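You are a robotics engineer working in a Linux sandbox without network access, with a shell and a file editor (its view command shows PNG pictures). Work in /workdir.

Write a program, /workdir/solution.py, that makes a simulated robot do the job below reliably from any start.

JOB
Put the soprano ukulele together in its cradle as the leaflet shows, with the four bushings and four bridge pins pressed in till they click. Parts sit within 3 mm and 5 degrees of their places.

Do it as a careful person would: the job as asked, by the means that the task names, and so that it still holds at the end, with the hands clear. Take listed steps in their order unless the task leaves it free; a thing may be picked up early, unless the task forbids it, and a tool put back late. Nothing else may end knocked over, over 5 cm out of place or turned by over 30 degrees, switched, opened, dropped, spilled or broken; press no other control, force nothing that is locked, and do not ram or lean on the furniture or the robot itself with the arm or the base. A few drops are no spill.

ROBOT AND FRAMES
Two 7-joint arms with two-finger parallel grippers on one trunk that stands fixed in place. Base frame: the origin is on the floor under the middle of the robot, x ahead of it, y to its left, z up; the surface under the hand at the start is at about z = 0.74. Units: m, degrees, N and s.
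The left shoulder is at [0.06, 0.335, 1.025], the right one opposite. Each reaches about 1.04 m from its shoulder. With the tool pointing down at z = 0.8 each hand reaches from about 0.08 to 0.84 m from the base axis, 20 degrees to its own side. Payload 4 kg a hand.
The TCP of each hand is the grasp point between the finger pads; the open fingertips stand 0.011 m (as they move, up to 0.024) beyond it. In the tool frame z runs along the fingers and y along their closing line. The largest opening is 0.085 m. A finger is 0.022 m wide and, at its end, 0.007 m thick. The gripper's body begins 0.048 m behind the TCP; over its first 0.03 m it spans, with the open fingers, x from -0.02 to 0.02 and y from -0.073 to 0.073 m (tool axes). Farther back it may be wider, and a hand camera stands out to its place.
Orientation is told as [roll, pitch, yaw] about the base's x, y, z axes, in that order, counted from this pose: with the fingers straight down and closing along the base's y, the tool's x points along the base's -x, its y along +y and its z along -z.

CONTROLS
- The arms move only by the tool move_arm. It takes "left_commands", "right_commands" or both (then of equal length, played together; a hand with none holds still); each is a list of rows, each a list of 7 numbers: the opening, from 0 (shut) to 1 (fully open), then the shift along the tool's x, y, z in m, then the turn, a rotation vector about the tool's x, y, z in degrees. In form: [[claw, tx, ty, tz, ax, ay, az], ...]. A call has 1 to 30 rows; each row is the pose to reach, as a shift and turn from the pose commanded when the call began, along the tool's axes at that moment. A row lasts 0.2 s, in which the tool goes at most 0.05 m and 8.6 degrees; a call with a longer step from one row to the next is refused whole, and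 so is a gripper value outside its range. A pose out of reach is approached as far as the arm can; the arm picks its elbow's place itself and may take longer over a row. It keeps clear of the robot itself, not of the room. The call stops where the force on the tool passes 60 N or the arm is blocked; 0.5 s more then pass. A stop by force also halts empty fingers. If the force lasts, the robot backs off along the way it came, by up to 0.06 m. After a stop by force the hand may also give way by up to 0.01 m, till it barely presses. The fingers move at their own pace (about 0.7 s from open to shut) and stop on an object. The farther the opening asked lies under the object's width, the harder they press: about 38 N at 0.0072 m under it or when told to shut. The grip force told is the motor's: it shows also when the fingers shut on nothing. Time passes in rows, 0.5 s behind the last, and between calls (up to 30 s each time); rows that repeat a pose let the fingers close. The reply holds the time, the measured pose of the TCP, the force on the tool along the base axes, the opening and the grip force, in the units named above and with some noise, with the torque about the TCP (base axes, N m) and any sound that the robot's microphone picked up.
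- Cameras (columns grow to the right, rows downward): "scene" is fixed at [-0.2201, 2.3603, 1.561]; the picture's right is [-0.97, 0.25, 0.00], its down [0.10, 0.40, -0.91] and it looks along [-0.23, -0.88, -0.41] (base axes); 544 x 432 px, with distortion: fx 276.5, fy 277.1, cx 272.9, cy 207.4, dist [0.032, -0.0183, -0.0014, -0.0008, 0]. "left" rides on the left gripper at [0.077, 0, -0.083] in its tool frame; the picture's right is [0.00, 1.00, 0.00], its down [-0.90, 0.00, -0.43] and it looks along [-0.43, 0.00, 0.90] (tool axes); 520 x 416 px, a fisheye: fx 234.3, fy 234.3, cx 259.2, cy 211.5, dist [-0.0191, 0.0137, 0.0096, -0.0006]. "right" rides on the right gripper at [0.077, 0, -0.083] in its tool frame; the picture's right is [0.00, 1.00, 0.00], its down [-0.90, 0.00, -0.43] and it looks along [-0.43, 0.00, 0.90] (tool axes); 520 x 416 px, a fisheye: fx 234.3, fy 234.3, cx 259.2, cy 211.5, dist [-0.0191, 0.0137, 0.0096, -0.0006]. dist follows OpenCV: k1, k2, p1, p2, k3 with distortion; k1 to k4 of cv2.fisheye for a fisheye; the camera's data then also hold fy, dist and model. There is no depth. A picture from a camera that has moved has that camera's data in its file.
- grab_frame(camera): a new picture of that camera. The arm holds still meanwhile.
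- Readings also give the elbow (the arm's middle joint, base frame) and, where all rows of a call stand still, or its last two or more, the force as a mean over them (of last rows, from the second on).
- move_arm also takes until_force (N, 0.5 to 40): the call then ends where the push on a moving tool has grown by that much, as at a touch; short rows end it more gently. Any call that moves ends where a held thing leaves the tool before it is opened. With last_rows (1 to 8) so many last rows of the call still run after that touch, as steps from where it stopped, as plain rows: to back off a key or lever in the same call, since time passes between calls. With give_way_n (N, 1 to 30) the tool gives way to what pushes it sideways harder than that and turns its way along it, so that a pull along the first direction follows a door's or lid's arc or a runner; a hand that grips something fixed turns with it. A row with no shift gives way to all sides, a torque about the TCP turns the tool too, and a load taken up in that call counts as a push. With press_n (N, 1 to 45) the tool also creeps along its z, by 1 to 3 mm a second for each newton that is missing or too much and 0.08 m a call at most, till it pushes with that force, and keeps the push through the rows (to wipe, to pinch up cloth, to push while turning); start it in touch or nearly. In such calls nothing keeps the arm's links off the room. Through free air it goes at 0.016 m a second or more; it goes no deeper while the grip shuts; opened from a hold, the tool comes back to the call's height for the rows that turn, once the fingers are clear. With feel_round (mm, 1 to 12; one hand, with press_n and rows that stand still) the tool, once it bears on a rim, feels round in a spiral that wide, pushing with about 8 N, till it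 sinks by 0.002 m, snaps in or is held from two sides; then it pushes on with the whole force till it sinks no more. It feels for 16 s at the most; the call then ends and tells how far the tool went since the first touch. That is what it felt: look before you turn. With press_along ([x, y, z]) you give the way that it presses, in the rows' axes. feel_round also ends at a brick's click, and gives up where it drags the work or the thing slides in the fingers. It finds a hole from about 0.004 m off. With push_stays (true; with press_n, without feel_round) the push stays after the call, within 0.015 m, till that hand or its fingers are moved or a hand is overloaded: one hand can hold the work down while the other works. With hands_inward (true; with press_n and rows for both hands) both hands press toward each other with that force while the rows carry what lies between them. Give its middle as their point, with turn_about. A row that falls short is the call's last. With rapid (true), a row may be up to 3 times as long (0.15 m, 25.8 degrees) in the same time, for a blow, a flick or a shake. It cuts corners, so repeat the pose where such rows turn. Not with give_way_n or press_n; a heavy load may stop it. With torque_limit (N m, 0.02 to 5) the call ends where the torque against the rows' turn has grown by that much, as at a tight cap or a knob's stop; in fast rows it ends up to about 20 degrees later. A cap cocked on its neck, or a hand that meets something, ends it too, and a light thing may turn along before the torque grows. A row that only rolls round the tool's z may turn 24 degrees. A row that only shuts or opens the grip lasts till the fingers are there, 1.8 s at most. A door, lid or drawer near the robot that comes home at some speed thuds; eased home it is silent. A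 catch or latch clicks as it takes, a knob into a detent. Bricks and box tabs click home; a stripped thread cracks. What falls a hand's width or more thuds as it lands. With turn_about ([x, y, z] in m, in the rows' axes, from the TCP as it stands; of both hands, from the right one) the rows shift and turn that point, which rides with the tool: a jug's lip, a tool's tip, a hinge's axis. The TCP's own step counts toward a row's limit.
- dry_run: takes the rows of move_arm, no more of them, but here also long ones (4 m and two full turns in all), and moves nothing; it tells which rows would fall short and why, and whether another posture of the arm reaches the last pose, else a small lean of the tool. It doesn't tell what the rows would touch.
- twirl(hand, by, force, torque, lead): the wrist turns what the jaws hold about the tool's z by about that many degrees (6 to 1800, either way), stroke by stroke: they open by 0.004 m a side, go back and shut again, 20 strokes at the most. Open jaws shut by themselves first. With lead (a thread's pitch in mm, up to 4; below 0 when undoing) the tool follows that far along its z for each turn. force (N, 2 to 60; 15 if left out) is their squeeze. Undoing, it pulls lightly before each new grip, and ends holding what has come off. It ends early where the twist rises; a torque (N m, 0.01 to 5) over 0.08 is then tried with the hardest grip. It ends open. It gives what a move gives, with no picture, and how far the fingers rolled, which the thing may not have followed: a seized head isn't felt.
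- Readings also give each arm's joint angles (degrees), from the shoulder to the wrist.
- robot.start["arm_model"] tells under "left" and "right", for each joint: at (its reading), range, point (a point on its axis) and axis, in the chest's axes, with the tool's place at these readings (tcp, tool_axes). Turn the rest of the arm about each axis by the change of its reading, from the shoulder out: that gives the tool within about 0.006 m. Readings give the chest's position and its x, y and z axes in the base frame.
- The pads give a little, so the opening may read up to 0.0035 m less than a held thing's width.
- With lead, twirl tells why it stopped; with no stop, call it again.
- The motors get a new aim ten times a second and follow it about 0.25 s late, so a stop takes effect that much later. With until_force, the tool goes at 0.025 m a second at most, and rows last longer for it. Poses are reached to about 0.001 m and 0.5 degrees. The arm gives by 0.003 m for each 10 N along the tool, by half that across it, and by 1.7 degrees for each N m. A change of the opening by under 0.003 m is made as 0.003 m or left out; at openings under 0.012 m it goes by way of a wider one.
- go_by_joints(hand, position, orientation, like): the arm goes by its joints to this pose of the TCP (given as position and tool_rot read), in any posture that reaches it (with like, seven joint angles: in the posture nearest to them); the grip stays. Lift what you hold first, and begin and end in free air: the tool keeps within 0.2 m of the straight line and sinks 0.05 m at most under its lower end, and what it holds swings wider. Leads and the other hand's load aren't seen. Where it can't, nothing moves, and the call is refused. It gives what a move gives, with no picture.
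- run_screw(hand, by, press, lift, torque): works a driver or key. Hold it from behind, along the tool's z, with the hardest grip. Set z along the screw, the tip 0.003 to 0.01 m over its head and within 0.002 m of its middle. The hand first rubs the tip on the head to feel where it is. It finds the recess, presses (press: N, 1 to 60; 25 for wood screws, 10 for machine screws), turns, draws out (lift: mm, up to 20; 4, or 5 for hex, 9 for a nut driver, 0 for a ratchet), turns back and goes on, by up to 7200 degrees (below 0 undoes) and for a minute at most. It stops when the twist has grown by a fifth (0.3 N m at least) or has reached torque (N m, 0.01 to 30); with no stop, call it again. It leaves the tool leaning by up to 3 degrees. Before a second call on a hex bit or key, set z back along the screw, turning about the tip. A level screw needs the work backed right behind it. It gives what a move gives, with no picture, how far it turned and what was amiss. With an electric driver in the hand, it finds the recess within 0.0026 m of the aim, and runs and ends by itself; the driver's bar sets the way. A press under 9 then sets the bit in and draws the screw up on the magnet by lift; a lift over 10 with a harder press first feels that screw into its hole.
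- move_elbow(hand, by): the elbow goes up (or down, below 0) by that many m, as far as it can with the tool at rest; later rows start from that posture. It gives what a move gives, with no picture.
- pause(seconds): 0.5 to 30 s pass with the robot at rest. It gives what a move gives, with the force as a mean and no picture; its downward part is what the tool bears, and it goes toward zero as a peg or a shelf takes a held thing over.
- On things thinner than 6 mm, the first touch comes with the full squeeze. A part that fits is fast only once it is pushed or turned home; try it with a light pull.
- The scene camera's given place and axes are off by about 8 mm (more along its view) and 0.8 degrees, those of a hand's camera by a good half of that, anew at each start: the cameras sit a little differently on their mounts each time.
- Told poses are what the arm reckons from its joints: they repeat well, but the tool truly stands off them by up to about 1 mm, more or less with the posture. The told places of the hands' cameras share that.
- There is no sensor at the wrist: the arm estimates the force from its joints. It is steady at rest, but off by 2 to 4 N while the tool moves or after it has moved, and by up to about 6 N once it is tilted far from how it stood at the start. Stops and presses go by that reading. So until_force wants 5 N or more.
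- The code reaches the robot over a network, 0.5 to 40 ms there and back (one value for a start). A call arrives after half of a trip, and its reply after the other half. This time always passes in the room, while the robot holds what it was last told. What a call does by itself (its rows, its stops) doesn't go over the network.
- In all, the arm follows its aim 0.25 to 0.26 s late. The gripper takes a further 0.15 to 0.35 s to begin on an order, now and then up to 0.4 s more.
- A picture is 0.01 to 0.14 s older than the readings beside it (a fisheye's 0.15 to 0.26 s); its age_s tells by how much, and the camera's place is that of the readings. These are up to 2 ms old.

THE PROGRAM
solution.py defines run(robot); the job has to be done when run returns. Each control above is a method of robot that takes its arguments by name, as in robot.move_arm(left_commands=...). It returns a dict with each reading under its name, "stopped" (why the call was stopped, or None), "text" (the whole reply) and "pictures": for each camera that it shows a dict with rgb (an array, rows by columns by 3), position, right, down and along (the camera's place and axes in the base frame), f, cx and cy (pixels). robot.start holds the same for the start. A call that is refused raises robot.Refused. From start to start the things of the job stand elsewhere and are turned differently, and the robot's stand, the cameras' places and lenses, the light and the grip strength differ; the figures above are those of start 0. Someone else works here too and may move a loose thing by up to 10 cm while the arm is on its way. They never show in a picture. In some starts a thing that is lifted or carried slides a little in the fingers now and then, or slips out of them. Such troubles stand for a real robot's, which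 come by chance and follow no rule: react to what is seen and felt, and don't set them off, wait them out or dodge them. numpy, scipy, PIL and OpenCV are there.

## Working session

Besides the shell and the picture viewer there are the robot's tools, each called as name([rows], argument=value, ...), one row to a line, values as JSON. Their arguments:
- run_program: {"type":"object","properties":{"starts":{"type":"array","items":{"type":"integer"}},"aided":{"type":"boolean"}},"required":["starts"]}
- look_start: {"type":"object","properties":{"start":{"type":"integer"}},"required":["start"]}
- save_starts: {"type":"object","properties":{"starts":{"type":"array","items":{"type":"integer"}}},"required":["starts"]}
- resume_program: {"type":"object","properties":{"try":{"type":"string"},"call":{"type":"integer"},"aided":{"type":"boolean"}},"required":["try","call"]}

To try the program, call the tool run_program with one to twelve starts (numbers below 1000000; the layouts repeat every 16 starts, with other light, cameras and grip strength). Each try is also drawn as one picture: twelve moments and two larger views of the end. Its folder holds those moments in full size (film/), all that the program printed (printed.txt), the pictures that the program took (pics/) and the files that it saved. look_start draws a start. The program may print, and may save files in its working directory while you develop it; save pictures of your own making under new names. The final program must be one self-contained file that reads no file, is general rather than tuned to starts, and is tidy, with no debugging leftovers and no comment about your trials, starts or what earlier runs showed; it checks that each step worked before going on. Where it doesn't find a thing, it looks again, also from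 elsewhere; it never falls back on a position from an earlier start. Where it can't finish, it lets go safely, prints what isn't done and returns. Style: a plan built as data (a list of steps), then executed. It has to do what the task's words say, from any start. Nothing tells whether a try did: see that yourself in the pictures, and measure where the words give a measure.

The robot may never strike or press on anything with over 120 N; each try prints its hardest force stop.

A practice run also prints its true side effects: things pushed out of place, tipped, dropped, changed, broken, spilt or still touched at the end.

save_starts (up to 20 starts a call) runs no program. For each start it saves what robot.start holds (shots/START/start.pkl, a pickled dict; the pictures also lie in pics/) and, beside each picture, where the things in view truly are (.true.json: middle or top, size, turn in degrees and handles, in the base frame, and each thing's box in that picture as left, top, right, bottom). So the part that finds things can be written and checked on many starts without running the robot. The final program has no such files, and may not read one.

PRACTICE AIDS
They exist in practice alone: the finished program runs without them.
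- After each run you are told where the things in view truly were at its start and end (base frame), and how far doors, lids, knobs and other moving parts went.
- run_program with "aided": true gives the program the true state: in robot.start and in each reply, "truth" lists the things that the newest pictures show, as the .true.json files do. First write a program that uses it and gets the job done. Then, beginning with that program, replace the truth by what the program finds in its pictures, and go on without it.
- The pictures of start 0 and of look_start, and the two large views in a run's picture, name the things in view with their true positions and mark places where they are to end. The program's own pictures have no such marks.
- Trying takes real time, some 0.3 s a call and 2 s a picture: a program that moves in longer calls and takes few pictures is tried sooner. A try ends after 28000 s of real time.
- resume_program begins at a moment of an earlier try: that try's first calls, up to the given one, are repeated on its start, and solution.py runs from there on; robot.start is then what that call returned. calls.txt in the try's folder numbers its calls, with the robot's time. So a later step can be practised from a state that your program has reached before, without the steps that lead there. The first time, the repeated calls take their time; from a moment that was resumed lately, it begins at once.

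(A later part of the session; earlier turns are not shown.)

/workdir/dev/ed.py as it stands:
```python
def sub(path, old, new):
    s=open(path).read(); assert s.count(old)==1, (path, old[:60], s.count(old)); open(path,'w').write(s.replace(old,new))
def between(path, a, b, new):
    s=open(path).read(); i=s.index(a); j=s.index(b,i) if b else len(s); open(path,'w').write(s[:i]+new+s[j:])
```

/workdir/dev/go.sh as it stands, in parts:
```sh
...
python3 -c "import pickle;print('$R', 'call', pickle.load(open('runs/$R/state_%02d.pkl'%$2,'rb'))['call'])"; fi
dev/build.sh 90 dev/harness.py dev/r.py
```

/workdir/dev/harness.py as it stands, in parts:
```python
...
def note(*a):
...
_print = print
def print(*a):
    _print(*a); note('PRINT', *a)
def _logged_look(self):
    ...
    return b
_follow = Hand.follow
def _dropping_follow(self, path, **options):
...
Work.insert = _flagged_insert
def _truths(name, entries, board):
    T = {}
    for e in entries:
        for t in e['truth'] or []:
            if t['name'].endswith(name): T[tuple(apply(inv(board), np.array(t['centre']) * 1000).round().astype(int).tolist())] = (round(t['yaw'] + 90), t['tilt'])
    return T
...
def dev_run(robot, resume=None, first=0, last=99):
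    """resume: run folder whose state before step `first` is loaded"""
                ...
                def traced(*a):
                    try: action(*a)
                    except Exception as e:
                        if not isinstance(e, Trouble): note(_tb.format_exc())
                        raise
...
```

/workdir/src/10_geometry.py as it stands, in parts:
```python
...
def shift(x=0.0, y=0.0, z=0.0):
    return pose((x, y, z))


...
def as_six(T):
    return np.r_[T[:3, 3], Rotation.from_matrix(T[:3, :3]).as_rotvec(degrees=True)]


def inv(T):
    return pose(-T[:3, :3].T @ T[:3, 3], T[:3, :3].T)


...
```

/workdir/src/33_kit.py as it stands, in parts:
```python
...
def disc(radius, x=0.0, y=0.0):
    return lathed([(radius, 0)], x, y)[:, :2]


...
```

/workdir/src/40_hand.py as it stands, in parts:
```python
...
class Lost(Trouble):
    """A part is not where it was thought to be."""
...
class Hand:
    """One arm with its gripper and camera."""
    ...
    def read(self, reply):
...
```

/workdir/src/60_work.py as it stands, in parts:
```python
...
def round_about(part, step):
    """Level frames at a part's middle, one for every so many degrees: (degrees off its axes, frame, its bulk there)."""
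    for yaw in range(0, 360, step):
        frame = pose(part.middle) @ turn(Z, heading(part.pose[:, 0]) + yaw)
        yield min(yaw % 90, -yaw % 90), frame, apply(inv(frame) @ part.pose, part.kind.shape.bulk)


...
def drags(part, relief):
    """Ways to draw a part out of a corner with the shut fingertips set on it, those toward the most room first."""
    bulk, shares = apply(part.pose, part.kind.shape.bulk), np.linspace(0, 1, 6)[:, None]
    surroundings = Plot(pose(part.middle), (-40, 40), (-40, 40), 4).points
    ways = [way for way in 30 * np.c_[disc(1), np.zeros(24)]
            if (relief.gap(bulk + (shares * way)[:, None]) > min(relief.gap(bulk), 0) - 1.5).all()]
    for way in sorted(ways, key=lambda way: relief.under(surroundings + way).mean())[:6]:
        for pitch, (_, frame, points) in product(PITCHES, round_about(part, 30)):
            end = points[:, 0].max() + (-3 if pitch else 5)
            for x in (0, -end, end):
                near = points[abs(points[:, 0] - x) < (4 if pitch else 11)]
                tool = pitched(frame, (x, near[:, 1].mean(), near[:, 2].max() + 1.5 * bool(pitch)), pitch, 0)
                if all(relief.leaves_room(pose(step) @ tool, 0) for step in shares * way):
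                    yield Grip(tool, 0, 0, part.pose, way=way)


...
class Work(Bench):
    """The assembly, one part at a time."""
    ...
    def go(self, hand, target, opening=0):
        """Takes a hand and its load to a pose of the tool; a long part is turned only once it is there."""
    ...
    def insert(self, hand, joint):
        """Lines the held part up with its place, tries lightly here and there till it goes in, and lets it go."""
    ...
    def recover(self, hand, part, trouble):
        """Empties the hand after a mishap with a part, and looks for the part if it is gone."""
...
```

View /workdir/v/a.png

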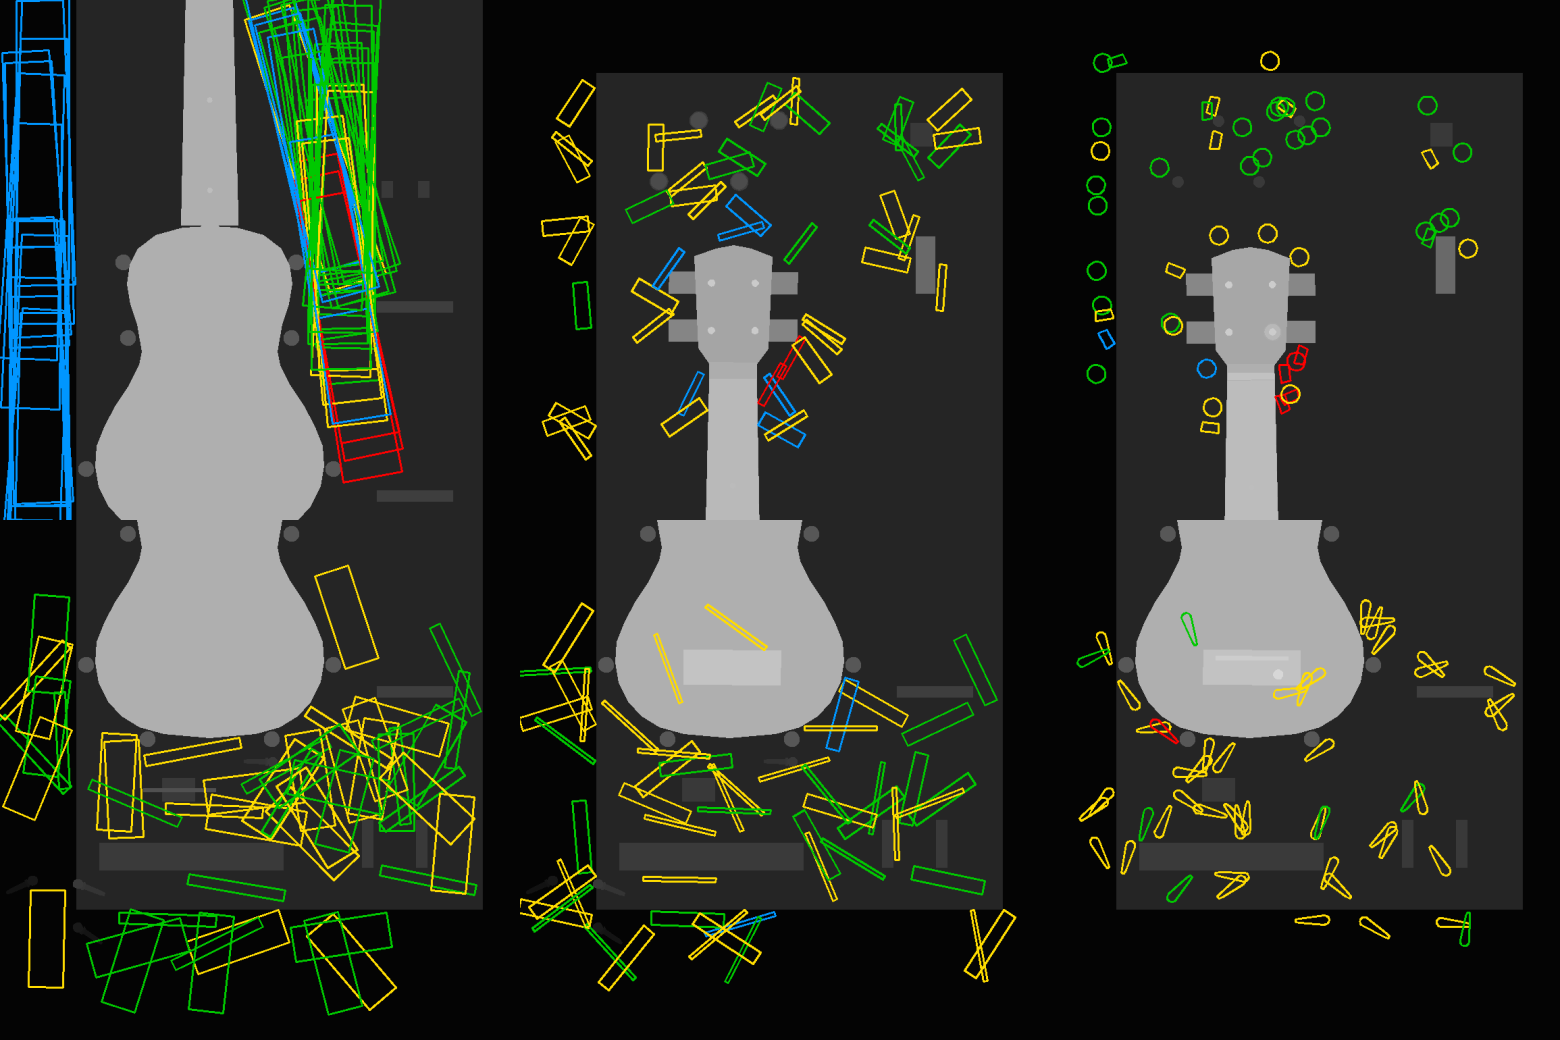

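```bash
cd /workdir; python3 - <<'E'
import sys; sys.path.insert(0,'dev')
from ed import *
sub('src/60_work.py','''    ways = [way for way in 30 * np.c_[disc(1), np.zeros(24)]
''','''    ways = [way for way in (30 * frame[:3, 0] for _, frame, _ in round_about(part, 15))
''')
between('dev/harness.py','_follow = Hand.follow','def _truths','''class _Dropped(BaseException): pass
_play = Hand.play
def _dropping_play(self, path, gain=0.4, **options):
    """dev only: opens the fingers after so many rows of a carry"""
    k = DEV.get('rows')
    if k is None or not self.load: return _play(self, path, gain, **options)
    if options: k = 0; path = [self.aim]
    if k >= len(path):
        DEV['rows'] -= len(path); return _play(self, path, gain, **options)
    k = min(k, 26); DEV['rows'] = None; path = (path + [path[-1]] * 4)[:k + 4]
    rows = [[(self.opening if i < k else min(self.gap + 12, 85)) / 85, *(as_six(inv(self.aim) @ T) * [0.001, 0.001, 0.001, 1, 1, 1]).tolist()] for i, T in enumerate(path)]
    self.read(self.robot.move_arm(**{self.side + '_commands': rows})); self.aim = self.tool; part = self.load; self.load = None; self.opening = self.gap
    raise _Dropped(self, part)
Hand.play = _dropping_play
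_insert = Work.insert
def _flagged_insert(self, hand, joint):
    todo = DEV.get('drop', {}).get(joint.name)
    if todo is not None and DEV.pop('pending', None): note('RECOVERED', joint.name)
    if todo:
        if joint.name in DEV.setdefault('origin', {}): self.go(hand, shift(z=15) @ DEV['origin'][joint.name] @ inv(hand.held))
        else: DEV['origin'][joint.name] = hand.tool @ hand.held
        DEV['rows'] = todo.pop(0)
    try: return _insert(self, hand, joint)
    finally: DEV['rows'] = None
Work.insert = _flagged_insert
def _with_drops(action, work, *a):
    while True:
        try: return action(work, *a)
        except _Dropped as d:
            DEV['pending'] = True; work.recover(*d.args, Lost('DROPPED'))
''')
sub('dev/harness.py',"try: action(*a)\n","try: _with_drops(action, *a)\n")
sub('dev/harness.py',"""    _print(*a); note('PRINT', *a)""","""    if not DEV.get('quiet') or a[0].startswith('Could'): _print(*a)
    note('PRINT', *a)""")
E
cat > dev/r_drop.py <<'E'
def run(robot):
    rng = np.random.default_rng(int(abs(sum(robot.start['left_position'])) * 1e4) + SEED)
    DEV['drop'] = {k: rng.integers(0, top, n).tolist() for k, (n, top) in PLAN.items()}
    DEV['skip'] = SKIP; DEV['quiet'] = True; note('DROPS', DEV['drop'])
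    dev_run(robot, None, 0, LAST)
SEED = 2
PLAN = {'the neck': (1, 16), 'the fretboard': (2, 16), 'the nut': (1, 16), 'bushing 1': (2, 14), 'the bridge': (1, 16), 'the saddle': (2, 14), 'pin 1': (2, 30)}
SKIP, LAST = (11, 12, 13), 16
E
dev/build.sh 90 dev/harness.py dev/r_drop.py; grep -A12 "step 16" runs/041_start12/notes.txt | cut -c1-100 | head -14; awk '$1>=395 && $1<=440' runs/041_start12/trace.txt | cut -c1-90 | head -30
```

```text
2204 solution.py
 389  536.1 ==== step 16 fit pin 1 real 366
 392  542.9 examine pin [-0.03 -0.02 -0.   -0.02 -0.1  -0.01] [0.75] #73
 392  542.9 BELIEF pin [-138.  271.  -66.] yaw 65 sure 0.54 truth ((-139, 270, -65), (-49, 83)) #73
 396  550.2 floor 1.23 [0.9 0.4 0.5]
 398  552.7 grip 6.60 0.30
 405  563.3 hold pin [ 0.78 -0.12  0.01  0.02 -1.5   0.54] [0.46 0.56] #75
 411  569.0 hold pin [ 0.8  -0.16  0.01  0.02 -1.22  0.53] [0.45 0.55 0.47] #76
 411  569.0 base bridge [-0.32 -0.8  -0.98  0.01  0.    0.21] [0.76 0.78 0.42] #76
 415  573.6 poised [ 0.02 -0.72  0.81 -0.24  0.35  0.17] 1022.90
 416  575.2 lowered 0 0.80 0 17.13 [ 1.1  1.1 -1.3] [17.12  0.03 -0.97 -0.24  0.26  0.06]
 418  577.1 poised [-0.07 -0.19 -0.04  0.34 -0.4  -0.32] 1027.10
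 419  579.3 lowered 0.00 1.70 0 8.43 [ 1.3 -0.3 -0.2] [ 8.39 -0.21 -0.88  0.24 -0.11 -0.25]
 420  580.2 raised 11.03
 395  548.6 move_ l rows 7 open 19.0 {'until_force': 6} | pos [458.  424.9 764.1] rot [  0
 396  550.2 move_ l rows 5 open 19.0 {'until_force': 6} | pos [458.2 424.9 764.1] rot [  0
 397  551.1 move_ l rows 2 open 19.0  | pos [458.3 424.9 765.2] rot [  0.1   0.1 155.2] ga
 398  552.7 move_ l rows 2 open 0.0  | pos [458.3 424.9 765.2] rot [  0.1   0.1 155.7] gap
 399  554.2 move_ l rows 5 open 0.0 {'until_force': 12} | pos [458.4 424.5 777. ] rot [  0
 400  556.8 move_ l rows 10 open 0.0  | pos [564.4 372.2 891.2] rot [-0.2 -0.2 95.1] gap 6
 401  558.1 move_ l rows 4 open 0.0  | pos [563.9 372.4 891. ] rot [-0.2 -0.2 95.2] gap 6.
 402  561.7 move_ l rows 15 open 0.0  | pos [563.9 372.5 865.9] rot [ 0.8 82.9 96. ] gap 6
 404  563.3 move_ l rows 5 open 0.0  | pos [624.  371.5 865.5] rot [ 0.8 82.9 96.1] gap 6.
 406  564.8 move_ l rows 4 open 0.0  | pos [601.6 293.6 860.9] rot [  7.5  84.7 102.6] gap
 407  566.2 move_ l rows 4 open 0.0 {'until_force': 8} | pos [600.8 295.1 854.4] rot [ 3.9
 408  567.1 move_ l rows 2 open 0.0  | pos [600.8 295.1 854.4] rot [ 3.9 84.6 99.3] gap 6.
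 409  568.1 move_ l rows 2 open 0.0  | pos [601.4 294.9 853.5] rot [ 4.  84.6 99.4] gap 6.
 410  569.0 move_ l rows 2 open 0.0  | pos [601.3 293.6 854.7] rot [ 3.8 84.6 99.3] gap 6.
 412  570.8 move_ l rows 5 open 0.0  | pos [600.7 295.1 845.3] rot [  6.6  83.9 101.5] gap
 413  571.7 move_ l rows 2 open 0.0  | pos [600.5 295.  846.3] rot [  8.9  84.4 104.6] gap
 414  572.7 move_ l rows 2 open 0.0  | pos [600.5 294.9 846.2] rot [ 2.3 84.1 98. ] gap 6.
 415  573.6 move_ l rows 2 open 0.0  | pos [601.6 293.7 846. ] rot [ 4.1 84.6 99.3] gap 6.
 416  575.2 move_ l rows 8 open 0.0 {'until_force': 6} | pos [601.  293.7 844.9] rot [  5.
 417  576.0 move_ l rows 1 open 0.0 {'until_force': 8} | pos [601.  293.9 846.8] rot [  5.
 418  577.1 move_ l rows 3 open 0.0  | pos [600.9 295.4 846. ] rot [  7.5  83.8 103.3] gap
 419  579.3 move_ l rows 8 open 0.0 {'until_force': 6} | pos [601.  295.4 836.2] rot [  7.
 420  580.2 move_ l rows 2 open 0.0  | pos [600.9 295.5 838.8] rot [  7.2  84.  102.9] gap
 421  581.6 move_ l rows 2 open 14.0  | pos [600.9 295.5 838.9] rot [  7.1  84.  102.8] ga
 422  582.7 move_ l rows 3 open 14.0  | pos [600.7 295.3 861. ] rot [  7.1  84.  102.8] ga
 423  586.1 move_ l rows 14 open 14.0  | pos [600.6 295.  886.8] rot [ 0.1  0.  95.8] gap 
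 424  587.3 move_ l rows 1 open 70.0  | pos [603.3 273.7 864.4] rot [ 0.  -0.1 90.4] gap 7
 425  588.7 move_ l rows 4 open 70.0  | pos [603.3 273.5 864.5] rot [-0.1 -0.1 90.4] gap 7
 427  589.7 move_ l rows 2 open 70.0  | pos [602.3 333.4 864.2] rot [-0.1  0.1 90.4] gap 7
 428  591.0 move_ l rows 4 open 70.0  | pos [602.2 333.3 864.2] rot [-0.1 -0.1 90.4] gap 7
```

run_program(starts=[96,97,98,99,100,102,104,105,107,108,109,110], aided=true)

```text
start 96: the program ran to its end; ended at 176 s after 102 calls; force stops 0; side effects: none; picture: runs/044_start96/film.png
truly, at the start (base frame, m): ukulele neck middle [0.64, -0.123, 0.77], turned -175.0 degrees; fretboard middle [0.735, 0.121, 0.765], turned -90.0 degrees; bone nut middle [0.725, -0.365, 0.766], turned -90.0 degrees; bridge middle [0.72, 0.3, 0.765], turned -90.0 degrees; bone saddle middle [0.56, 0.26, 0.766], turned -90.0 degrees; bridge pin middle [0.533, 0.374, 0.743], turned -163.0 degrees; bridge pin middle [0.466, 0.342, 0.743], turned 66.0 degrees; bridge pin middle [0.46, 0.261, 0.743], turned 117.0 degrees; tuner bushing middle [0.53, -0.33, 0.764], turned -90.0 degrees; tuner bushing middle [0.56, -0.375, 0.764], turned -90.0 degrees; tuner bushing middle [0.59, -0.33, 0.764], turned -90.0 degrees; tuner bushing middle [0.62, -0.375, 0.764], turned -90.0 degrees; soprano ukulele body middle [0.583, 0.105, 0.784], turned -90.0 degrees; ukulele workboard middle [0.635, -0.03, 0.767], turned -90.0 degrees
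truly, at the end (base frame, m): ukulele neck middle [0.611, -0.129, 0.781], turned -123.0 degrees; fretboard middle [0.735, 0.121, 0.765], turned -90.0 degrees; bone nut middle [0.725, -0.365, 0.766], turned -90.0 degrees; bridge middle [0.72, 0.3, 0.765], turned -90.0 degrees; bone saddle middle [0.56, 0.26, 0.766], turned -90.0 degrees; bridge pin middle [0.533, 0.374, 0.743], turned -163.0 degrees; bridge pin middle [0.466, 0.342, 0.743], turned 66.0 degrees; bridge pin middle [0.46, 0.261, 0.743], turned 117.0 degrees; tuner bushing middle [0.53, -0.33, 0.764], turned -90.0 degrees; tuner bushing middle [0.56, -0.375, 0.764], turned -90.0 degrees; tuner bushing middle [0.59, -0.33, 0.764], turned -90.0 degrees; tuner bushing middle [0.62, -0.375, 0.764], turned -90.0 degrees; blue plug middle [0.415, 0.613, 0.747], turned 31.0 degrees; yellow plug middle [0.385, 0.613, 0.747], turned 168.0 degrees; blue plug middle [0.455, 0.613, 0.747], turned 170.0 degrees; yellow plug middle [0.345, 0.613, 0.747], turned 119.0 degrees
Could not fit the neck: zero-size array to reduction operation minimum which has no identity.
Could not fit the neck: zero-size array to reduction operation minimum which has no identity.

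start 97: the program ran to its end; ended at 1109 s after 593 calls; force stops 0; side effects: none; picture: runs/044_start97/film.png
truly, at the start (base frame, m): ukulele neck middle [0.778, -0.225, 0.779], turned -90.0 degrees; fretboard middle [0.785, 0.071, 0.765], turned -90.0 degrees; bone nut middle [0.775, -0.415, 0.766], turned -90.0 degrees; bridge middle [0.77, 0.25, 0.765], turned -90.0 degrees; bone saddle middle [0.61, 0.21, 0.766], turned -90.0 degrees; bridge pin middle [0.504, 0.289, 0.743], turned 54.0 degrees; tuner bushing middle [0.58, -0.38, 0.764], turned -90.0 degrees; tuner bushing middle [0.61, -0.425, 0.764], turned -90.0 degrees; tuner bushing middle [0.64, -0.38, 0.764], turned -90.0 degrees; tuner bushing middle [0.67, -0.425, 0.764], turned -90.0 degrees; soprano ukulele body middle [0.633, 0.055, 0.784], turned -90.0 degrees; ukulele workboard middle [0.685, -0.08, 0.767], turned -90.0 degrees
truly, at the end (base frame, m): ukulele neck middle [0.633, -0.19, 0.794], turned -90.0 degrees; fretboard middle [0.739, -0.135, 0.755], turned -92.0 degrees; bone nut middle [0.775, -0.415, 0.766], turned -90.0 degrees; bridge middle [0.77, 0.25, 0.765], turned -90.0 degrees; bone saddle middle [0.61, 0.21, 0.766], turned -90.0 degrees; bridge pin middle [0.504, 0.289, 0.743], turned 54.0 degrees; bridge pin middle [0.51, 0.245, 0.743], turned 180.0 degrees; bridge pin middle [0.613, 0.285, 0.756], turned 78.0 degrees; bridge pin middle [0.644, 0.288, 0.756], turned -15.0 degrees; tuner bushing middle [0.58, -0.38, 0.764], turned -90.0 degrees; tuner bushing middle [0.61, -0.425, 0.764], turned -90.0 degrees; tuner bushing middle [0.64, -0.38, 0.764], turned -90.0 degrees; tuner bushing middle [0.67, -0.425, 0.764], turned -90.0 degrees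; yellow lead middle [0.415, 0.668, 0.743]; red lead middle [0.344, 0.668, 0.743]; blue lead middle [0.484, 0.667, 0.743]
Could not fit the fretboard: it went wrong every time.
Could not fit the fretboard: it went wrong every time.

start 98: the program ran to its end; ended at 904 s after 561 calls; force stops 0; side effects: none; picture: runs/044_start98/film.png
truly, at the start (base frame, m): ukulele neck middle [0.705, -0.191, 0.77], turned -1.0 degrees; fretboard middle [0.785, 0.121, 0.765], turned -90.0 degrees; bone nut middle [0.775, -0.365, 0.766], turned -90.0 degrees; bridge middle [0.77, 0.3, 0.765], turned -90.0 degrees; bone saddle middle [0.61, 0.26, 0.766], turned -90.0 degrees; bridge pin middle [0.512, 0.256, 0.743], turned -19.0 degrees; bridge pin middle [0.546, 0.241, 0.756], turned 123.0 degrees; tuner bushing middle [0.58, -0.33, 0.764], turned -90.0 degrees; tuner bushing middle [0.61, -0.375, 0.764], turned -90.0 degrees; tuner bushing middle [0.64, -0.33, 0.764], turned -90.0 degrees; tuner bushing middle [0.67, -0.375, 0.764], turned -90.0 degrees; soprano ukulele body middle [0.633, 0.105, 0.784], turned -90.0 degrees; ukulele workboard middle [0.685, -0.03, 0.767], turned -90.0 degrees
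truly, at the end (base frame, m): ukulele neck middle [0.634, -0.14, 0.794], turned -90.0 degrees; fretboard middle [0.485, 0.097, 0.742], turned -90.0 degrees; bone nut middle [0.775, -0.365, 0.766], turned -90.0 degrees; bridge middle [0.77, 0.3, 0.765], turned -90.0 degrees; bridge pin middle [0.512, 0.256, 0.743], turned -19.0 degrees; bridge pin middle [0.546, 0.241, 0.756], turned 123.0 degrees; tuner bushing middle [0.58, -0.33, 0.764], turned -90.0 degrees; tuner bushing middle [0.61, -0.375, 0.764], turned -90.0 degrees; tuner bushing middle [0.64, -0.33, 0.764], turned -90.0 degrees; tuner bushing middle [0.67, -0.375, 0.764], turned -90.0 degrees; yellow lead middle [0.415, 0.718, 0.743]; red lead middle [0.344, 0.718, 0.743]; blue lead middle [0.484, 0.717, 0.743]; green lead middle [0.556, 0.718, 0.743]; teal t-shirt middle [0.658, -0.68, 0.772], its own corners (two of the hem, then the upper outer ends) [[0.579, -0.685, 0.741], [0.651, -0.676, 0.741], [0.708, -0.779, 0.741], [0.604, -0.604, 0.741]], the middle of its top edge [0.742, -0.703, 0.745], 20% lying open; white lead middle [0.626, 0.718, 0.743]
Could not fit the fretboard: it went wrong every time.
Could not fit the fretboard: it went wrong every time.

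start 99: the program ran to its end; ended at 1860 s after 993 calls; force stops 0; side effects: none; picture: runs/044_start99/film.png
truly, at the start (base frame, m): ukulele neck middle [0.728, -0.175, 0.779], turned -90.0 degrees; fretboard middle [0.735, 0.121, 0.765], turned -90.0 degrees; bone nut middle [0.725, -0.365, 0.766], turned -90.0 degrees; bridge middle [0.72, 0.3, 0.765], turned -90.0 degrees; bone saddle middle [0.56, 0.26, 0.766], turned -90.0 degrees; bridge pin middle [0.583, 0.4, 0.743], turned 62.0 degrees; bridge pin middle [0.455, 0.364, 0.743], turned 66.0 degrees; bridge pin middle [0.65, 0.345, 0.756], turned -9.0 degrees; tuner bushing middle [0.53, -0.33, 0.764], turned -90.0 degrees; tuner bushing middle [0.56, -0.375, 0.764], turned -90.0 degrees; tuner bushing middle [0.62, -0.375, 0.764], turned -90.0 degrees; soprano ukulele body middle [0.583, 0.105, 0.784], turned -90.0 degrees; ukulele workboard middle [0.635, -0.03, 0.767], turned -90.0 degrees
truly, at the end (base frame, m): ukulele neck middle [0.728, -0.175, 0.779], turned -90.0 degrees; fretboard middle [0.735, 0.121, 0.765], turned -90.0 degrees; bone nut middle [0.725, -0.365, 0.766], turned -90.0 degrees; bridge middle [0.72, 0.3, 0.765], turned -90.0 degrees; bone saddle middle [0.56, 0.26, 0.766], turned -90.0 degrees; bridge pin middle [0.565, 0.363, 0.743], turned -65.0 degrees; bridge pin middle [0.583, 0.4, 0.743], turned 62.0 degrees; bridge pin middle [0.455, 0.364, 0.743], turned 66.0 degrees; bridge pin middle [0.65, 0.346, 0.756], turned 56.0 degrees; tuner bushing middle [0.53, -0.33, 0.764], turned -90.0 degrees; tuner bushing middle [0.56, -0.375, 0.764], turned -90.0 degrees; tuner bushing middle [0.59, -0.33, 0.764], turned -90.0 degrees; tuner bushing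 middle [0.62, -0.375, 0.764], turned -90.0 degrees; blue plug middle [0.415, 0.613, 0.747], turned 31.0 degrees; yellow plug middle [0.385, 0.613, 0.747], turned 168.0 degrees; blue plug middle [0.455, 0.613, 0.747], turned 170.0 degrees
Could not tune the right camera: the right camera's views of the body do not agree.
Could not tune the right camera: the right camera's views of the body do not agree.
Could not fit the neck: it went wrong every time.
Could not fit the neck: it went wrong every time.

start 100: the program ran to its end; ended at 1313 s after 711 calls; force stops 0; side effects: none; picture: runs/044_start100/film.png
truly, at the start (base frame, m): ukulele neck middle [0.728, -0.175, 0.779], turned -90.0 degrees; fretboard middle [0.735, 0.121, 0.765], turned -90.0 degrees; bone nut middle [0.725, -0.365, 0.766], turned -90.0 degrees; bridge middle [0.72, 0.3, 0.765], turned -90.0 degrees; bone saddle middle [0.56, 0.26, 0.766], turned -90.0 degrees; bridge pin middle [0.475, 0.353, 0.743], turned 153.0 degrees; bridge pin middle [0.467, 0.324, 0.743], turned -135.0 degrees; bridge pin middle [0.524, 0.398, 0.743], turned -168.0 degrees; tuner bushing middle [0.53, -0.33, 0.764], turned -90.0 degrees; tuner bushing middle [0.56, -0.375, 0.764], turned -90.0 degrees; tuner bushing middle [0.59, -0.33, 0.764], turned -90.0 degrees; tuner bushing middle [0.62, -0.375, 0.764], turned -90.0 degrees; soprano ukulele body middle [0.583, 0.105, 0.784], turned -90.0 degrees; ukulele workboard middle [0.635, -0.03, 0.767], turned -90.0 degrees
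truly, at the end (base frame, m): ukulele neck middle [0.582, -0.139, 0.794], turned -90.0 degrees; fretboard middle [0.582, -0.078, 0.81], turned -90.0 degrees; bone nut middle [0.582, -0.186, 0.81], turned -90.0 degrees; bridge middle [0.584, 0.169, 0.812], turned -91.0 degrees; bone saddle middle [0.584, 0.162, 0.816], turned -91.0 degrees; bridge pin middle [0.604, 0.174, 0.812], turned 81.0 degrees; bridge pin middle [0.559, 0.293, 0.756], turned -89.0 degrees; tuner bushing middle [0.538, -0.219, 0.797], turned -89.0 degrees; tuner bushing middle [0.53, -0.329, 0.764], turned -90.0 degrees; tuner bushing middle [0.598, -0.219, 0.808], turned -90.0 degrees; tuner bushing middle [0.62, -0.375, 0.764], turned -90.0 degrees; soprano ukulele body middle [0.583, 0.106, 0.784], turned -90.0 degrees; ukulele workboard middle [0.635, -0.03, 0.767], turned -90.0 degrees; ukulele leaflet middle [0.905, -0.022, 0.873], turned -92.0 degrees; teal t-shirt middle [0.608, -0.68, 0.772], its own corners (two of the hem, then the upper outer ends) [[0.529, -0.685, 0.741], [0.601, -0.676, 0.741], [0.658, -0.779, 0.741], [0.554, -0.604, 0.741]], the middle of its top edge [0.692, -0.703, 0.745], 20% lying open

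start 102: the program ran to its end; ended at 678 s after 387 calls; force stops 0; side effects: none; picture: runs/044_start102/film.png
truly, at the start (base frame, m): ukulele neck middle [0.728, -0.225, 0.779], turned -90.0 degrees; fretboard middle [0.735, 0.071, 0.765], turned -90.0 degrees; bone nut middle [0.725, -0.415, 0.766], turned -90.0 degrees; bridge middle [0.72, 0.25, 0.765], turned -90.0 degrees; bone saddle middle [0.56, 0.21, 0.766], turned -90.0 degrees; bridge pin middle [0.463, 0.205, 0.743], turned 139.0 degrees; bridge pin middle [0.444, 0.234, 0.743], turned -148.0 degrees; tuner bushing middle [0.53, -0.38, 0.764], turned -90.0 degrees; tuner bushing middle [0.56, -0.425, 0.764], turned -90.0 degrees; tuner bushing middle [0.59, -0.38, 0.764], turned -90.0 degrees; tuner bushing middle [0.62, -0.425, 0.764], turned -90.0 degrees; soprano ukulele body middle [0.583, 0.055, 0.784], turned -90.0 degrees; ukulele workboard middle [0.635, -0.08, 0.767], turned -90.0 degrees
truly, at the end (base frame, m): ukulele neck middle [0.583, -0.19, 0.794], turned -90.0 degrees; fretboard middle [0.464, -0.121, 0.749], turned -91.0 degrees; bone nut middle [0.725, -0.415, 0.766], turned -90.0 degrees; bridge middle [0.72, 0.25, 0.765], turned -90.0 degrees; bone saddle middle [0.56, 0.21, 0.766], turned -90.0 degrees; bridge pin middle [0.463, 0.205, 0.743], turned 139.0 degrees; bridge pin middle [0.61, 0.314, 0.743], turned 109.0 degrees; bridge pin middle [0.444, 0.234, 0.743], turned -148.0 degrees; bridge pin middle [0.605, 0.217, 0.756], turned 26.0 degrees; tuner bushing middle [0.53, -0.38, 0.764], turned -90.0 degrees; tuner bushing middle [0.56, -0.425, 0.764], turned -90.0 degrees; tuner bushing middle [0.59, -0.38, 0.764], turned -90.0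 degrees; tuner bushing middle [0.62, -0.425, 0.764], turned -90.0 degrees; green plug middle [0.485, 0.563, 0.747], turned 130.0 degrees; green plug middle [0.525, 0.563, 0.747], turned 166.0 degrees; white plug middle [0.555, 0.571, 0.745], turned 121.0 degrees
Could not fit the fretboard: no fretboard is in sight.
Could not fit the fretboard: no fretboard is in sight.

start 104: the program ran to its end; ended at 209 s after 125 calls; force stops 0; side effects: none; picture: runs/044_start104/film.png
truly, at the start (base frame, m): ukulele neck middle [0.778, -0.126, 0.779], turned -90.0 degrees; fretboard middle [0.785, 0.17, 0.765], turned -90.0 degrees; bone nut middle [0.775, -0.315, 0.766], turned -90.0 degrees; bridge middle [0.77, 0.35, 0.765], turned -90.0 degrees; bone saddle middle [0.61, 0.31, 0.766], turned -90.0 degrees; tuner bushing middle [0.58, -0.28, 0.764], turned -90.0 degrees; tuner bushing middle [0.61, -0.325, 0.764], turned -90.0 degrees; tuner bushing middle [0.64, -0.28, 0.764], turned -90.0 degrees; tuner bushing middle [0.67, -0.325, 0.764], turned -90.0 degrees; soprano ukulele body middle [0.633, 0.155, 0.784], turned -90.0 degrees
truly, at the end (base frame, m): ukulele neck middle [0.661, -0.092, 0.808], turned -91.0 degrees; fretboard middle [0.785, 0.17, 0.765], turned -90.0 degrees; bone nut middle [0.775, -0.315, 0.766], turned -90.0 degrees; bridge middle [0.77, 0.35, 0.765], turned -90.0 degrees; bridge pin middle [0.495, 0.027, 0.743], turned 19.0 degrees; tuner bushing middle [0.58, -0.28, 0.764], turned -90.0 degrees; tuner bushing middle [0.61, -0.325, 0.764], turned -90.0 degrees; tuner bushing middle [0.64, -0.28, 0.764], turned -90.0 degrees; tuner bushing middle [0.67, -0.325, 0.764], turned -90.0 degrees;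 yellow plug middle [0.435, 0.663, 0.747], turned 168.0 degrees; red plug middle [0.365, 0.663, 0.747], turned 171.0 degrees; blue plug middle [0.465, 0.663, 0.747], turned 31.0 degrees; red plug middle [0.325, 0.663, 0.747], turned 13.0 degrees; blue plug middle [0.505, 0.663, 0.747], turned 170.0 degrees; green plug middle [0.575, 0.663, 0.747], turned 166.0 degrees; teal t-shirt middle [0.658, -0.631, 0.772], its own corners (two of the hem, then the upper outer ends) [[0.579, -0.635, 0.741], [0.651, -0.627, 0.741], [0.707, -0.729, 0.741], [0.603, -0.554, 0.741]], the middle of its top edge [0.742, -0.653, 0.745], 20% lying open
truly, parts that move: care kit box right side turns from 90 (shut) to 0 (open) degrees: 0 at the start, 0 to 0 on the way, 0 at the end
Could not fit the neck: zero-size array to reduction operation minimum which has no identity.
Could not fit the neck: zero-size array to reduction operation minimum which has no identity.

start 105: the program ran to its end; ended at 163 s after 102 calls; force stops 0; side effects: none; picture: runs/044_start105/film.png
truly, at the start (base frame, m): ukulele neck middle [0.728, -0.176, 0.779], turned -90.0 degrees; fretboard middle [0.735, 0.12, 0.765], turned -90.0 degrees; bone nut middle [0.725, -0.365, 0.766], turned -90.0 degrees; bridge middle [0.72, 0.3, 0.765], turned -90.0 degrees; bone saddle middle [0.56, 0.26, 0.766], turned -90.0 degrees; bridge pin middle [0.534, 0.368, 0.743], turned -48.0 degrees; bridge pin middle [0.468, 0.33, 0.743], turned 67.0 degrees; bridge pin middle [0.471, 0.384, 0.743], turned -129.0 degrees; tuner bushing middle [0.53, -0.33, 0.764], turned -90.0 degrees; tuner bushing middle [0.56, -0.375, 0.764], turned -90.0 degrees; tuner bushing middle [0.59, -0.33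, 0.764], turned -90.0 degrees; tuner bushing middle [0.62, -0.375, 0.764], turned -90.0 degrees; soprano ukulele body middle [0.583, 0.105, 0.784], turned -90.0 degrees; ukulele workboard middle [0.635, -0.03, 0.767], turned -90.0 degrees
truly, at the end (base frame, m): ukulele neck middle [0.631, -0.141, 0.806], turned -91.0 degrees; fretboard middle [0.735, 0.12, 0.765], turned -90.0 degrees; bone nut middle [0.725, -0.365, 0.766], turned -90.0 degrees; bridge middle [0.72, 0.3, 0.765], turned -90.0 degrees; bone saddle middle [0.56, 0.26, 0.766], turned -90.0 degrees; bridge pin middle [0.534, 0.368, 0.743], turned -48.0 degrees; bridge pin middle [0.468, 0.33, 0.743], turned 67.0 degrees; bridge pin middle [0.471, 0.384, 0.743], turned -129.0 degrees; tuner bushing middle [0.53, -0.33, 0.764], turned -90.0 degrees; tuner bushing middle [0.56, -0.375, 0.764], turned -90.0 degrees; tuner bushing middle [0.59, -0.33, 0.764], turned -90.0 degrees; tuner bushing middle [0.62, -0.375, 0.764], turned -90.0 degrees; yellow plug middle [0.385, 0.613, 0.747], turned 168.0 degrees; blue plug middle [0.415, 0.613, 0.747], turned 31.0 degrees; yellow plug middle [0.345, 0.613, 0.747], turned 119.0 degrees; blue plug middle [0.455, 0.613, 0.747], turned 170.0 degrees
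truly, parts that move: care kit box inner wall turns from 90 (shut) to 0 (open) degrees: 0 at the start, 0 to 0 on the way, 0 at the end
Could not fit the neck: zero-size array to reduction operation minimum which has no identity.
Could not fit the neck: zero-size array to reduction operation minimum which has no identity.

start 107: the program ran to its end; ended at 168 s after 101 calls; force stops 0; side effects: none; picture: runs/044_start107/film.png
truly, at the start (base frame, m): ukulele neck middle [0.728, -0.175, 0.779], turned -90.0 degrees; fretboard middle [0.735, 0.121, 0.765], turned -90.0 degrees; bone nut middle [0.725, -0.365, 0.766], turned -90.0 degrees; bridge middle [0.72, 0.3, 0.765], turned -90.0 degrees; bone saddle middle [0.56, 0.26, 0.766], turned -90.0 degrees; bridge pin middle [0.472, 0.3, 0.743], turned 101.0 degrees; bridge pin middle [0.551, 0.394, 0.743], turned 69.0 degrees; bridge pin middle [0.466, 0.266, 0.743], turned -159.0 degrees; tuner bushing middle [0.53, -0.33, 0.764], turned -90.0 degrees; tuner bushing middle [0.56, -0.375, 0.764], turned -90.0 degrees; tuner bushing middle [0.59, -0.33, 0.764], turned -90.0 degrees; tuner bushing middle [0.62, -0.375, 0.764], turned -90.0 degrees; soprano ukulele body middle [0.583, 0.105, 0.784], turned -90.0 degrees; ukulele workboard middle [0.635, -0.03, 0.767], turned -90.0 degrees; ukulele leaflet middle [0.903, 0.03, 0.873], turned -92.0 degrees
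truly, at the end (base frame, m): ukulele neck middle [0.686, -0.158, 0.777], turned -90.0 degrees; fretboard middle [0.735, 0.121, 0.765], turned -90.0 degrees; bone nut middle [0.725, -0.365, 0.766], turned -90.0 degrees; bridge middle [0.72, 0.3, 0.765], turned -90.0 degrees; bone saddle middle [0.56, 0.26, 0.766], turned -90.0 degrees; bridge pin middle [0.472, 0.3, 0.743], turned 101.0 degrees; bridge pin middle [0.551, 0.394, 0.743], turned 69.0 degrees; bridge pin middle [0.466, 0.266, 0.743], turned -159.0 degrees; bridge pin middle [0.646, 0.36, 0.743], turned 84.0 degrees; tuner bushing middle [0.53, -0.33, 0.764], turned -90.0 degrees; tuner bushing middle [0.56, -0.375, 0.764], turned -90.0 degrees; tuner bushing middle [0.59, -0.33, 0.764], turned -90.0 degrees; tuner bushing middle [0.62, -0.375, 0.764], turned -90.0 degrees; yellow plug middle [0.385, 0.613, 0.747], turned 168.0 degrees; blue plug middle [0.415, 0.613, 0.747], turned 31.0 degrees; blue plug middle [0.455, 0.613, 0.747], turned 170.0 degrees
Could not fit the neck: zero-size array to reduction operation minimum which has no identity.
Could not fit the neck: zero-size array to reduction operation minimum which has no identity.

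start 108: the program ran to its end; ended at 164 s after 101 calls; force stops 0; side effects: none; picture: runs/044_start108/film.png
truly, at the start (base frame, m): ukulele neck middle [0.728, -0.075, 0.779], turned -90.0 degrees; fretboard middle [0.735, 0.221, 0.765], turned -90.0 degrees; bone nut middle [0.725, -0.265, 0.766], turned -90.0 degrees; bridge middle [0.72, 0.4, 0.765], turned -90.0 degrees; bone saddle middle [0.56, 0.36, 0.766], turned -90.0 degrees; bridge pin middle [0.491, 0.466, 0.743], turned 100.0 degrees; bridge pin middle [0.444, 0.431, 0.743], turned -139.0 degrees; bridge pin middle [0.492, 0.432, 0.756], turned 23.0 degrees; tuner bushing middle [0.53, -0.23, 0.764], turned -90.0 degrees; tuner bushing middle [0.56, -0.275, 0.764], turned -90.0 degrees; tuner bushing middle [0.59, -0.23, 0.764], turned -90.0 degrees; tuner bushing middle [0.62, -0.275, 0.764], turned -90.0 degrees; ukulele workboard middle [0.635, 0.07, 0.767], turned -90.0 degrees; soprano ukulele body middle [0.583, 0.205, 0.784], turned -90.0 degrees
truly, at the end (base frame, m): ukulele neck middle [0.706, -0.061, 0.785], turned -91.0 degrees; fretboard middle [0.735, 0.221, 0.765], turned -90.0 degrees; bone nut middle [0.725, -0.265, 0.766], turned -90.0 degrees; bridge middle [0.72, 0.4, 0.765], turned -90.0 degrees; bone saddle middle [0.56, 0.36, 0.766], turned -90.0 degrees; bridge pin middle [0.491, 0.466, 0.743], turned 100.0 degrees; bridge pin middle [0.444, 0.431, 0.743], turned -139.0 degrees; bridge pin middle [0.492, 0.433, 0.756], turned 88.0 degrees; bridge pin middle [0.618, 0.339, 0.756], turned 114.0 degrees; tuner bushing middle [0.53, -0.23, 0.764], turned -90.0 degrees; tuner bushing middle [0.56, -0.275, 0.764], turned -90.0 degrees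; tuner bushing middle [0.59, -0.23, 0.764], turned -90.0 degrees; tuner bushing middle [0.62, -0.275, 0.764], turned -90.0 degrees; teal t-shirt middle [0.608, -0.58, 0.772], its own corners (two of the hem, then the upper outer ends) [[0.529, -0.585, 0.741], [0.601, -0.576, 0.741], [0.658, -0.679, 0.741], [0.553, -0.504, 0.741]], the middle of its top edge [0.692, -0.603, 0.745], 20% lying open; blue plug middle [0.415, 0.713, 0.747], turned 31.0 degrees; yellow plug middle [0.385, 0.713, 0.747], turned 168.0 degrees
Could not fit the neck: zero-size array to reduction operation minimum which has no identity.
Could not fit the neck: zero-size array to reduction operation minimum which has no identity.

start 109: the program ran to its end; ended at 164 s after 101 calls; force stops 0; side effects: none; picture: runs/044_start109/film.png
truly, at the start (base frame, m): ukulele neck middle [0.778, -0.225, 0.779], turned -90.0 degrees; fretboard middle [0.785, 0.071, 0.765], turned -90.0 degrees; bone nut middle [0.775, -0.415, 0.766], turned -90.0 degrees; bridge middle [0.77, 0.25, 0.765], turned -90.0 degrees; bone saddle middle [0.61, 0.21, 0.766], turned -90.0 degrees; bridge pin middle [0.556, 0.247, 0.756], turned 176.0 degrees; tuner bushing middle [0.58, -0.38, 0.764], turned -90.0 degrees; tuner bushing middle [0.61, -0.425, 0.764], turned -90.0 degrees; tuner bushing middle [0.64, -0.38, 0.764], turned -90.0 degrees; tuner bushing middle [0.67, -0.425, 0.764], turned -90.0 degrees; soprano ukulele body middle [0.633, 0.055, 0.784], turned -90.0 degrees; ukulele workboard middle [0.685, -0.08, 0.767], turned -90.0 degrees
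truly, at the end (base frame, m): ukulele neck middle [0.763, -0.225, 0.786], turned -88.0 degrees; fretboard middle [0.785, 0.071, 0.765], turned -90.0 degrees; bone nut middle [0.775, -0.415, 0.766], turned -90.0 degrees; bridge middle [0.77, 0.25, 0.765], turned -90.0 degrees; bone saddle middle [0.61, 0.21, 0.766], turned -90.0 degrees; bridge pin middle [0.559, 0.307, 0.743], turned 84.0 degrees; bridge pin middle [0.556, 0.246, 0.756], turned -120.0 degrees; bridge pin middle [0.511, 0.179, 0.743], turned 128.0 degrees; bridge pin middle [0.662, 0.318, 0.743], turned 177.0 degrees; tuner bushing middle [0.58, -0.38, 0.764], turned -90.0 degrees; tuner bushing middle [0.61, -0.425, 0.764], turned -90.0 degrees; tuner bushing middle [0.64, -0.38, 0.764], turned -90.0 degrees; tuner bushing middle [0.67, -0.425, 0.764], turned -90.0 degrees; yellow plug middle [0.435, 0.563, 0.747], turned 168.0 degrees; blue plug middle [0.465, 0.563, 0.747], turned 31.0 degrees; blue plug middle [0.505, 0.563, 0.747], turned 170.0 degrees
Could not fit the neck: zero-size array to reduction operation minimum which has no identity.
Could not fit the neck: zero-size array to reduction operation minimum which has no identity.

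start 110: the program ran to its end; ended at 893 s after 552 calls; force stops 0; side effects: none; picture: runs/044_start110/film.png
truly, at the start (base frame, m): ukulele neck middle [0.778, -0.125, 0.779], turned -90.0 degrees; fretboard middle [0.785, 0.171, 0.765], turned -90.0 degrees; bone nut middle [0.775, -0.315, 0.766], turned -90.0 degrees; bridge middle [0.77, 0.35, 0.765], turned -90.0 degrees; bone saddle middle [0.61, 0.31, 0.766], turned -90.0 degrees; bridge pin middle [0.541, 0.429, 0.743], turned -96.0 degrees; bridge pin middle [0.526, 0.309, 0.743], turned 159.0 degrees; soprano ukulele body middle [0.633, 0.155, 0.784], turned -90.0 degrees
truly, at the end (base frame, m): ukulele neck middle [0.633, -0.09, 0.794], turned -90.0 degrees; fretboard middle [0.484, 0.146, 0.742], turned -90.0 degrees; bone nut middle [0.775, -0.315, 0.766], turned -90.0 degrees; bridge middle [0.77, 0.35, 0.765], turned -90.0 degrees; tuner bushing middle [0.58, -0.28, 0.764], turned -90.0 degrees; tuner bushing middle [0.61, -0.325, 0.764], turned -90.0 degrees; tuner bushing middle [0.64, -0.28, 0.764], turned -90.0 degrees; tuner bushing middle [0.67, -0.325, 0.764], turned -90.0 degrees; teal t-shirt middle [0.658, -0.63, 0.772], its own corners (two of the hem, then the upper outer ends) [[0.579, -0.635, 0.741], [0.651, -0.626, 0.741], [0.708, -0.729, 0.741], [0.603, -0.554, 0.741]], the middle of its top edge [0.742, -0.653, 0.745], 20% lying open
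truly, parts that move: care kit box right side turns from 90 (shut) to 0 (open) degrees: 0 at the start, 0 to 0 on the way, 0 at the end
Could not fit the fretboard: it went wrong every time.
Could not fit the fretboard: it went wrong every time.
```

```bash
cd /workdir; ls; ls src dev; wc -l src/*; ls runs | tail -30
```

```text
__pycache__
cache
dev
pics
runs
shots
solution.py
src
src_bak1
start0
v
dev:
base0.py
base1.py
build.sh
cal3.pkl
cal3b.pkl
crop.py
d3.py
devtools.py
e.py
e1.py
e10.py
e11.py
e12.py
e13.py
e14.py
e2.py
e3.py
e4.py
e5.py
e6.py
e7.py
e8.py
e9.py
ed.py
edge.py
geo3.pkl
go.sh
harness.py
kin.py
landed.py
m_all.py
m_body.py
mont.py
pecks.py
pinlog.sh
pinmap.py
pins.pkl
pins.py
pinview.py
r.py
r_drop.py
show.py
sift_cal.py
t.py
t2.py
t_dbg.py
t_lean.py
t_ortho.py
t_pins.py
t_roll.py
t_room.py
t_search.py
t_stock.py
t_tint.py
t_wide.py
track.py
vis.py
weak.py

src:
10_geometry.py
20_vision.py
30_shapes.py
33_kit.py
35_search.py
40_hand.py
50_bench.py
60_work.py
90_run.py
   90 src/10_geometry.py
  307 src/20_vision.py
  129 src/30_shapes.py
  208 src/33_kit.py
  226 src/35_search.py
  254 src/40_hand.py
  158 src/50_bench.py
  610 src/60_work.py
   54 src/90_run.py
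 2036 total
041_start15
041_start2
041_start4
041_start5
041_start7
041_start8
041_start9
042_start11
043_start0
043_start1
043_start12
043_start13
043_start2
043_start3
043_start4
043_start6
043_start8
043_start9
044_start100
044_start102
044_start104
044_start105
044_start107
044_start108
044_start109
044_start110
044_start96
044_start97
044_start98
044_start99
```

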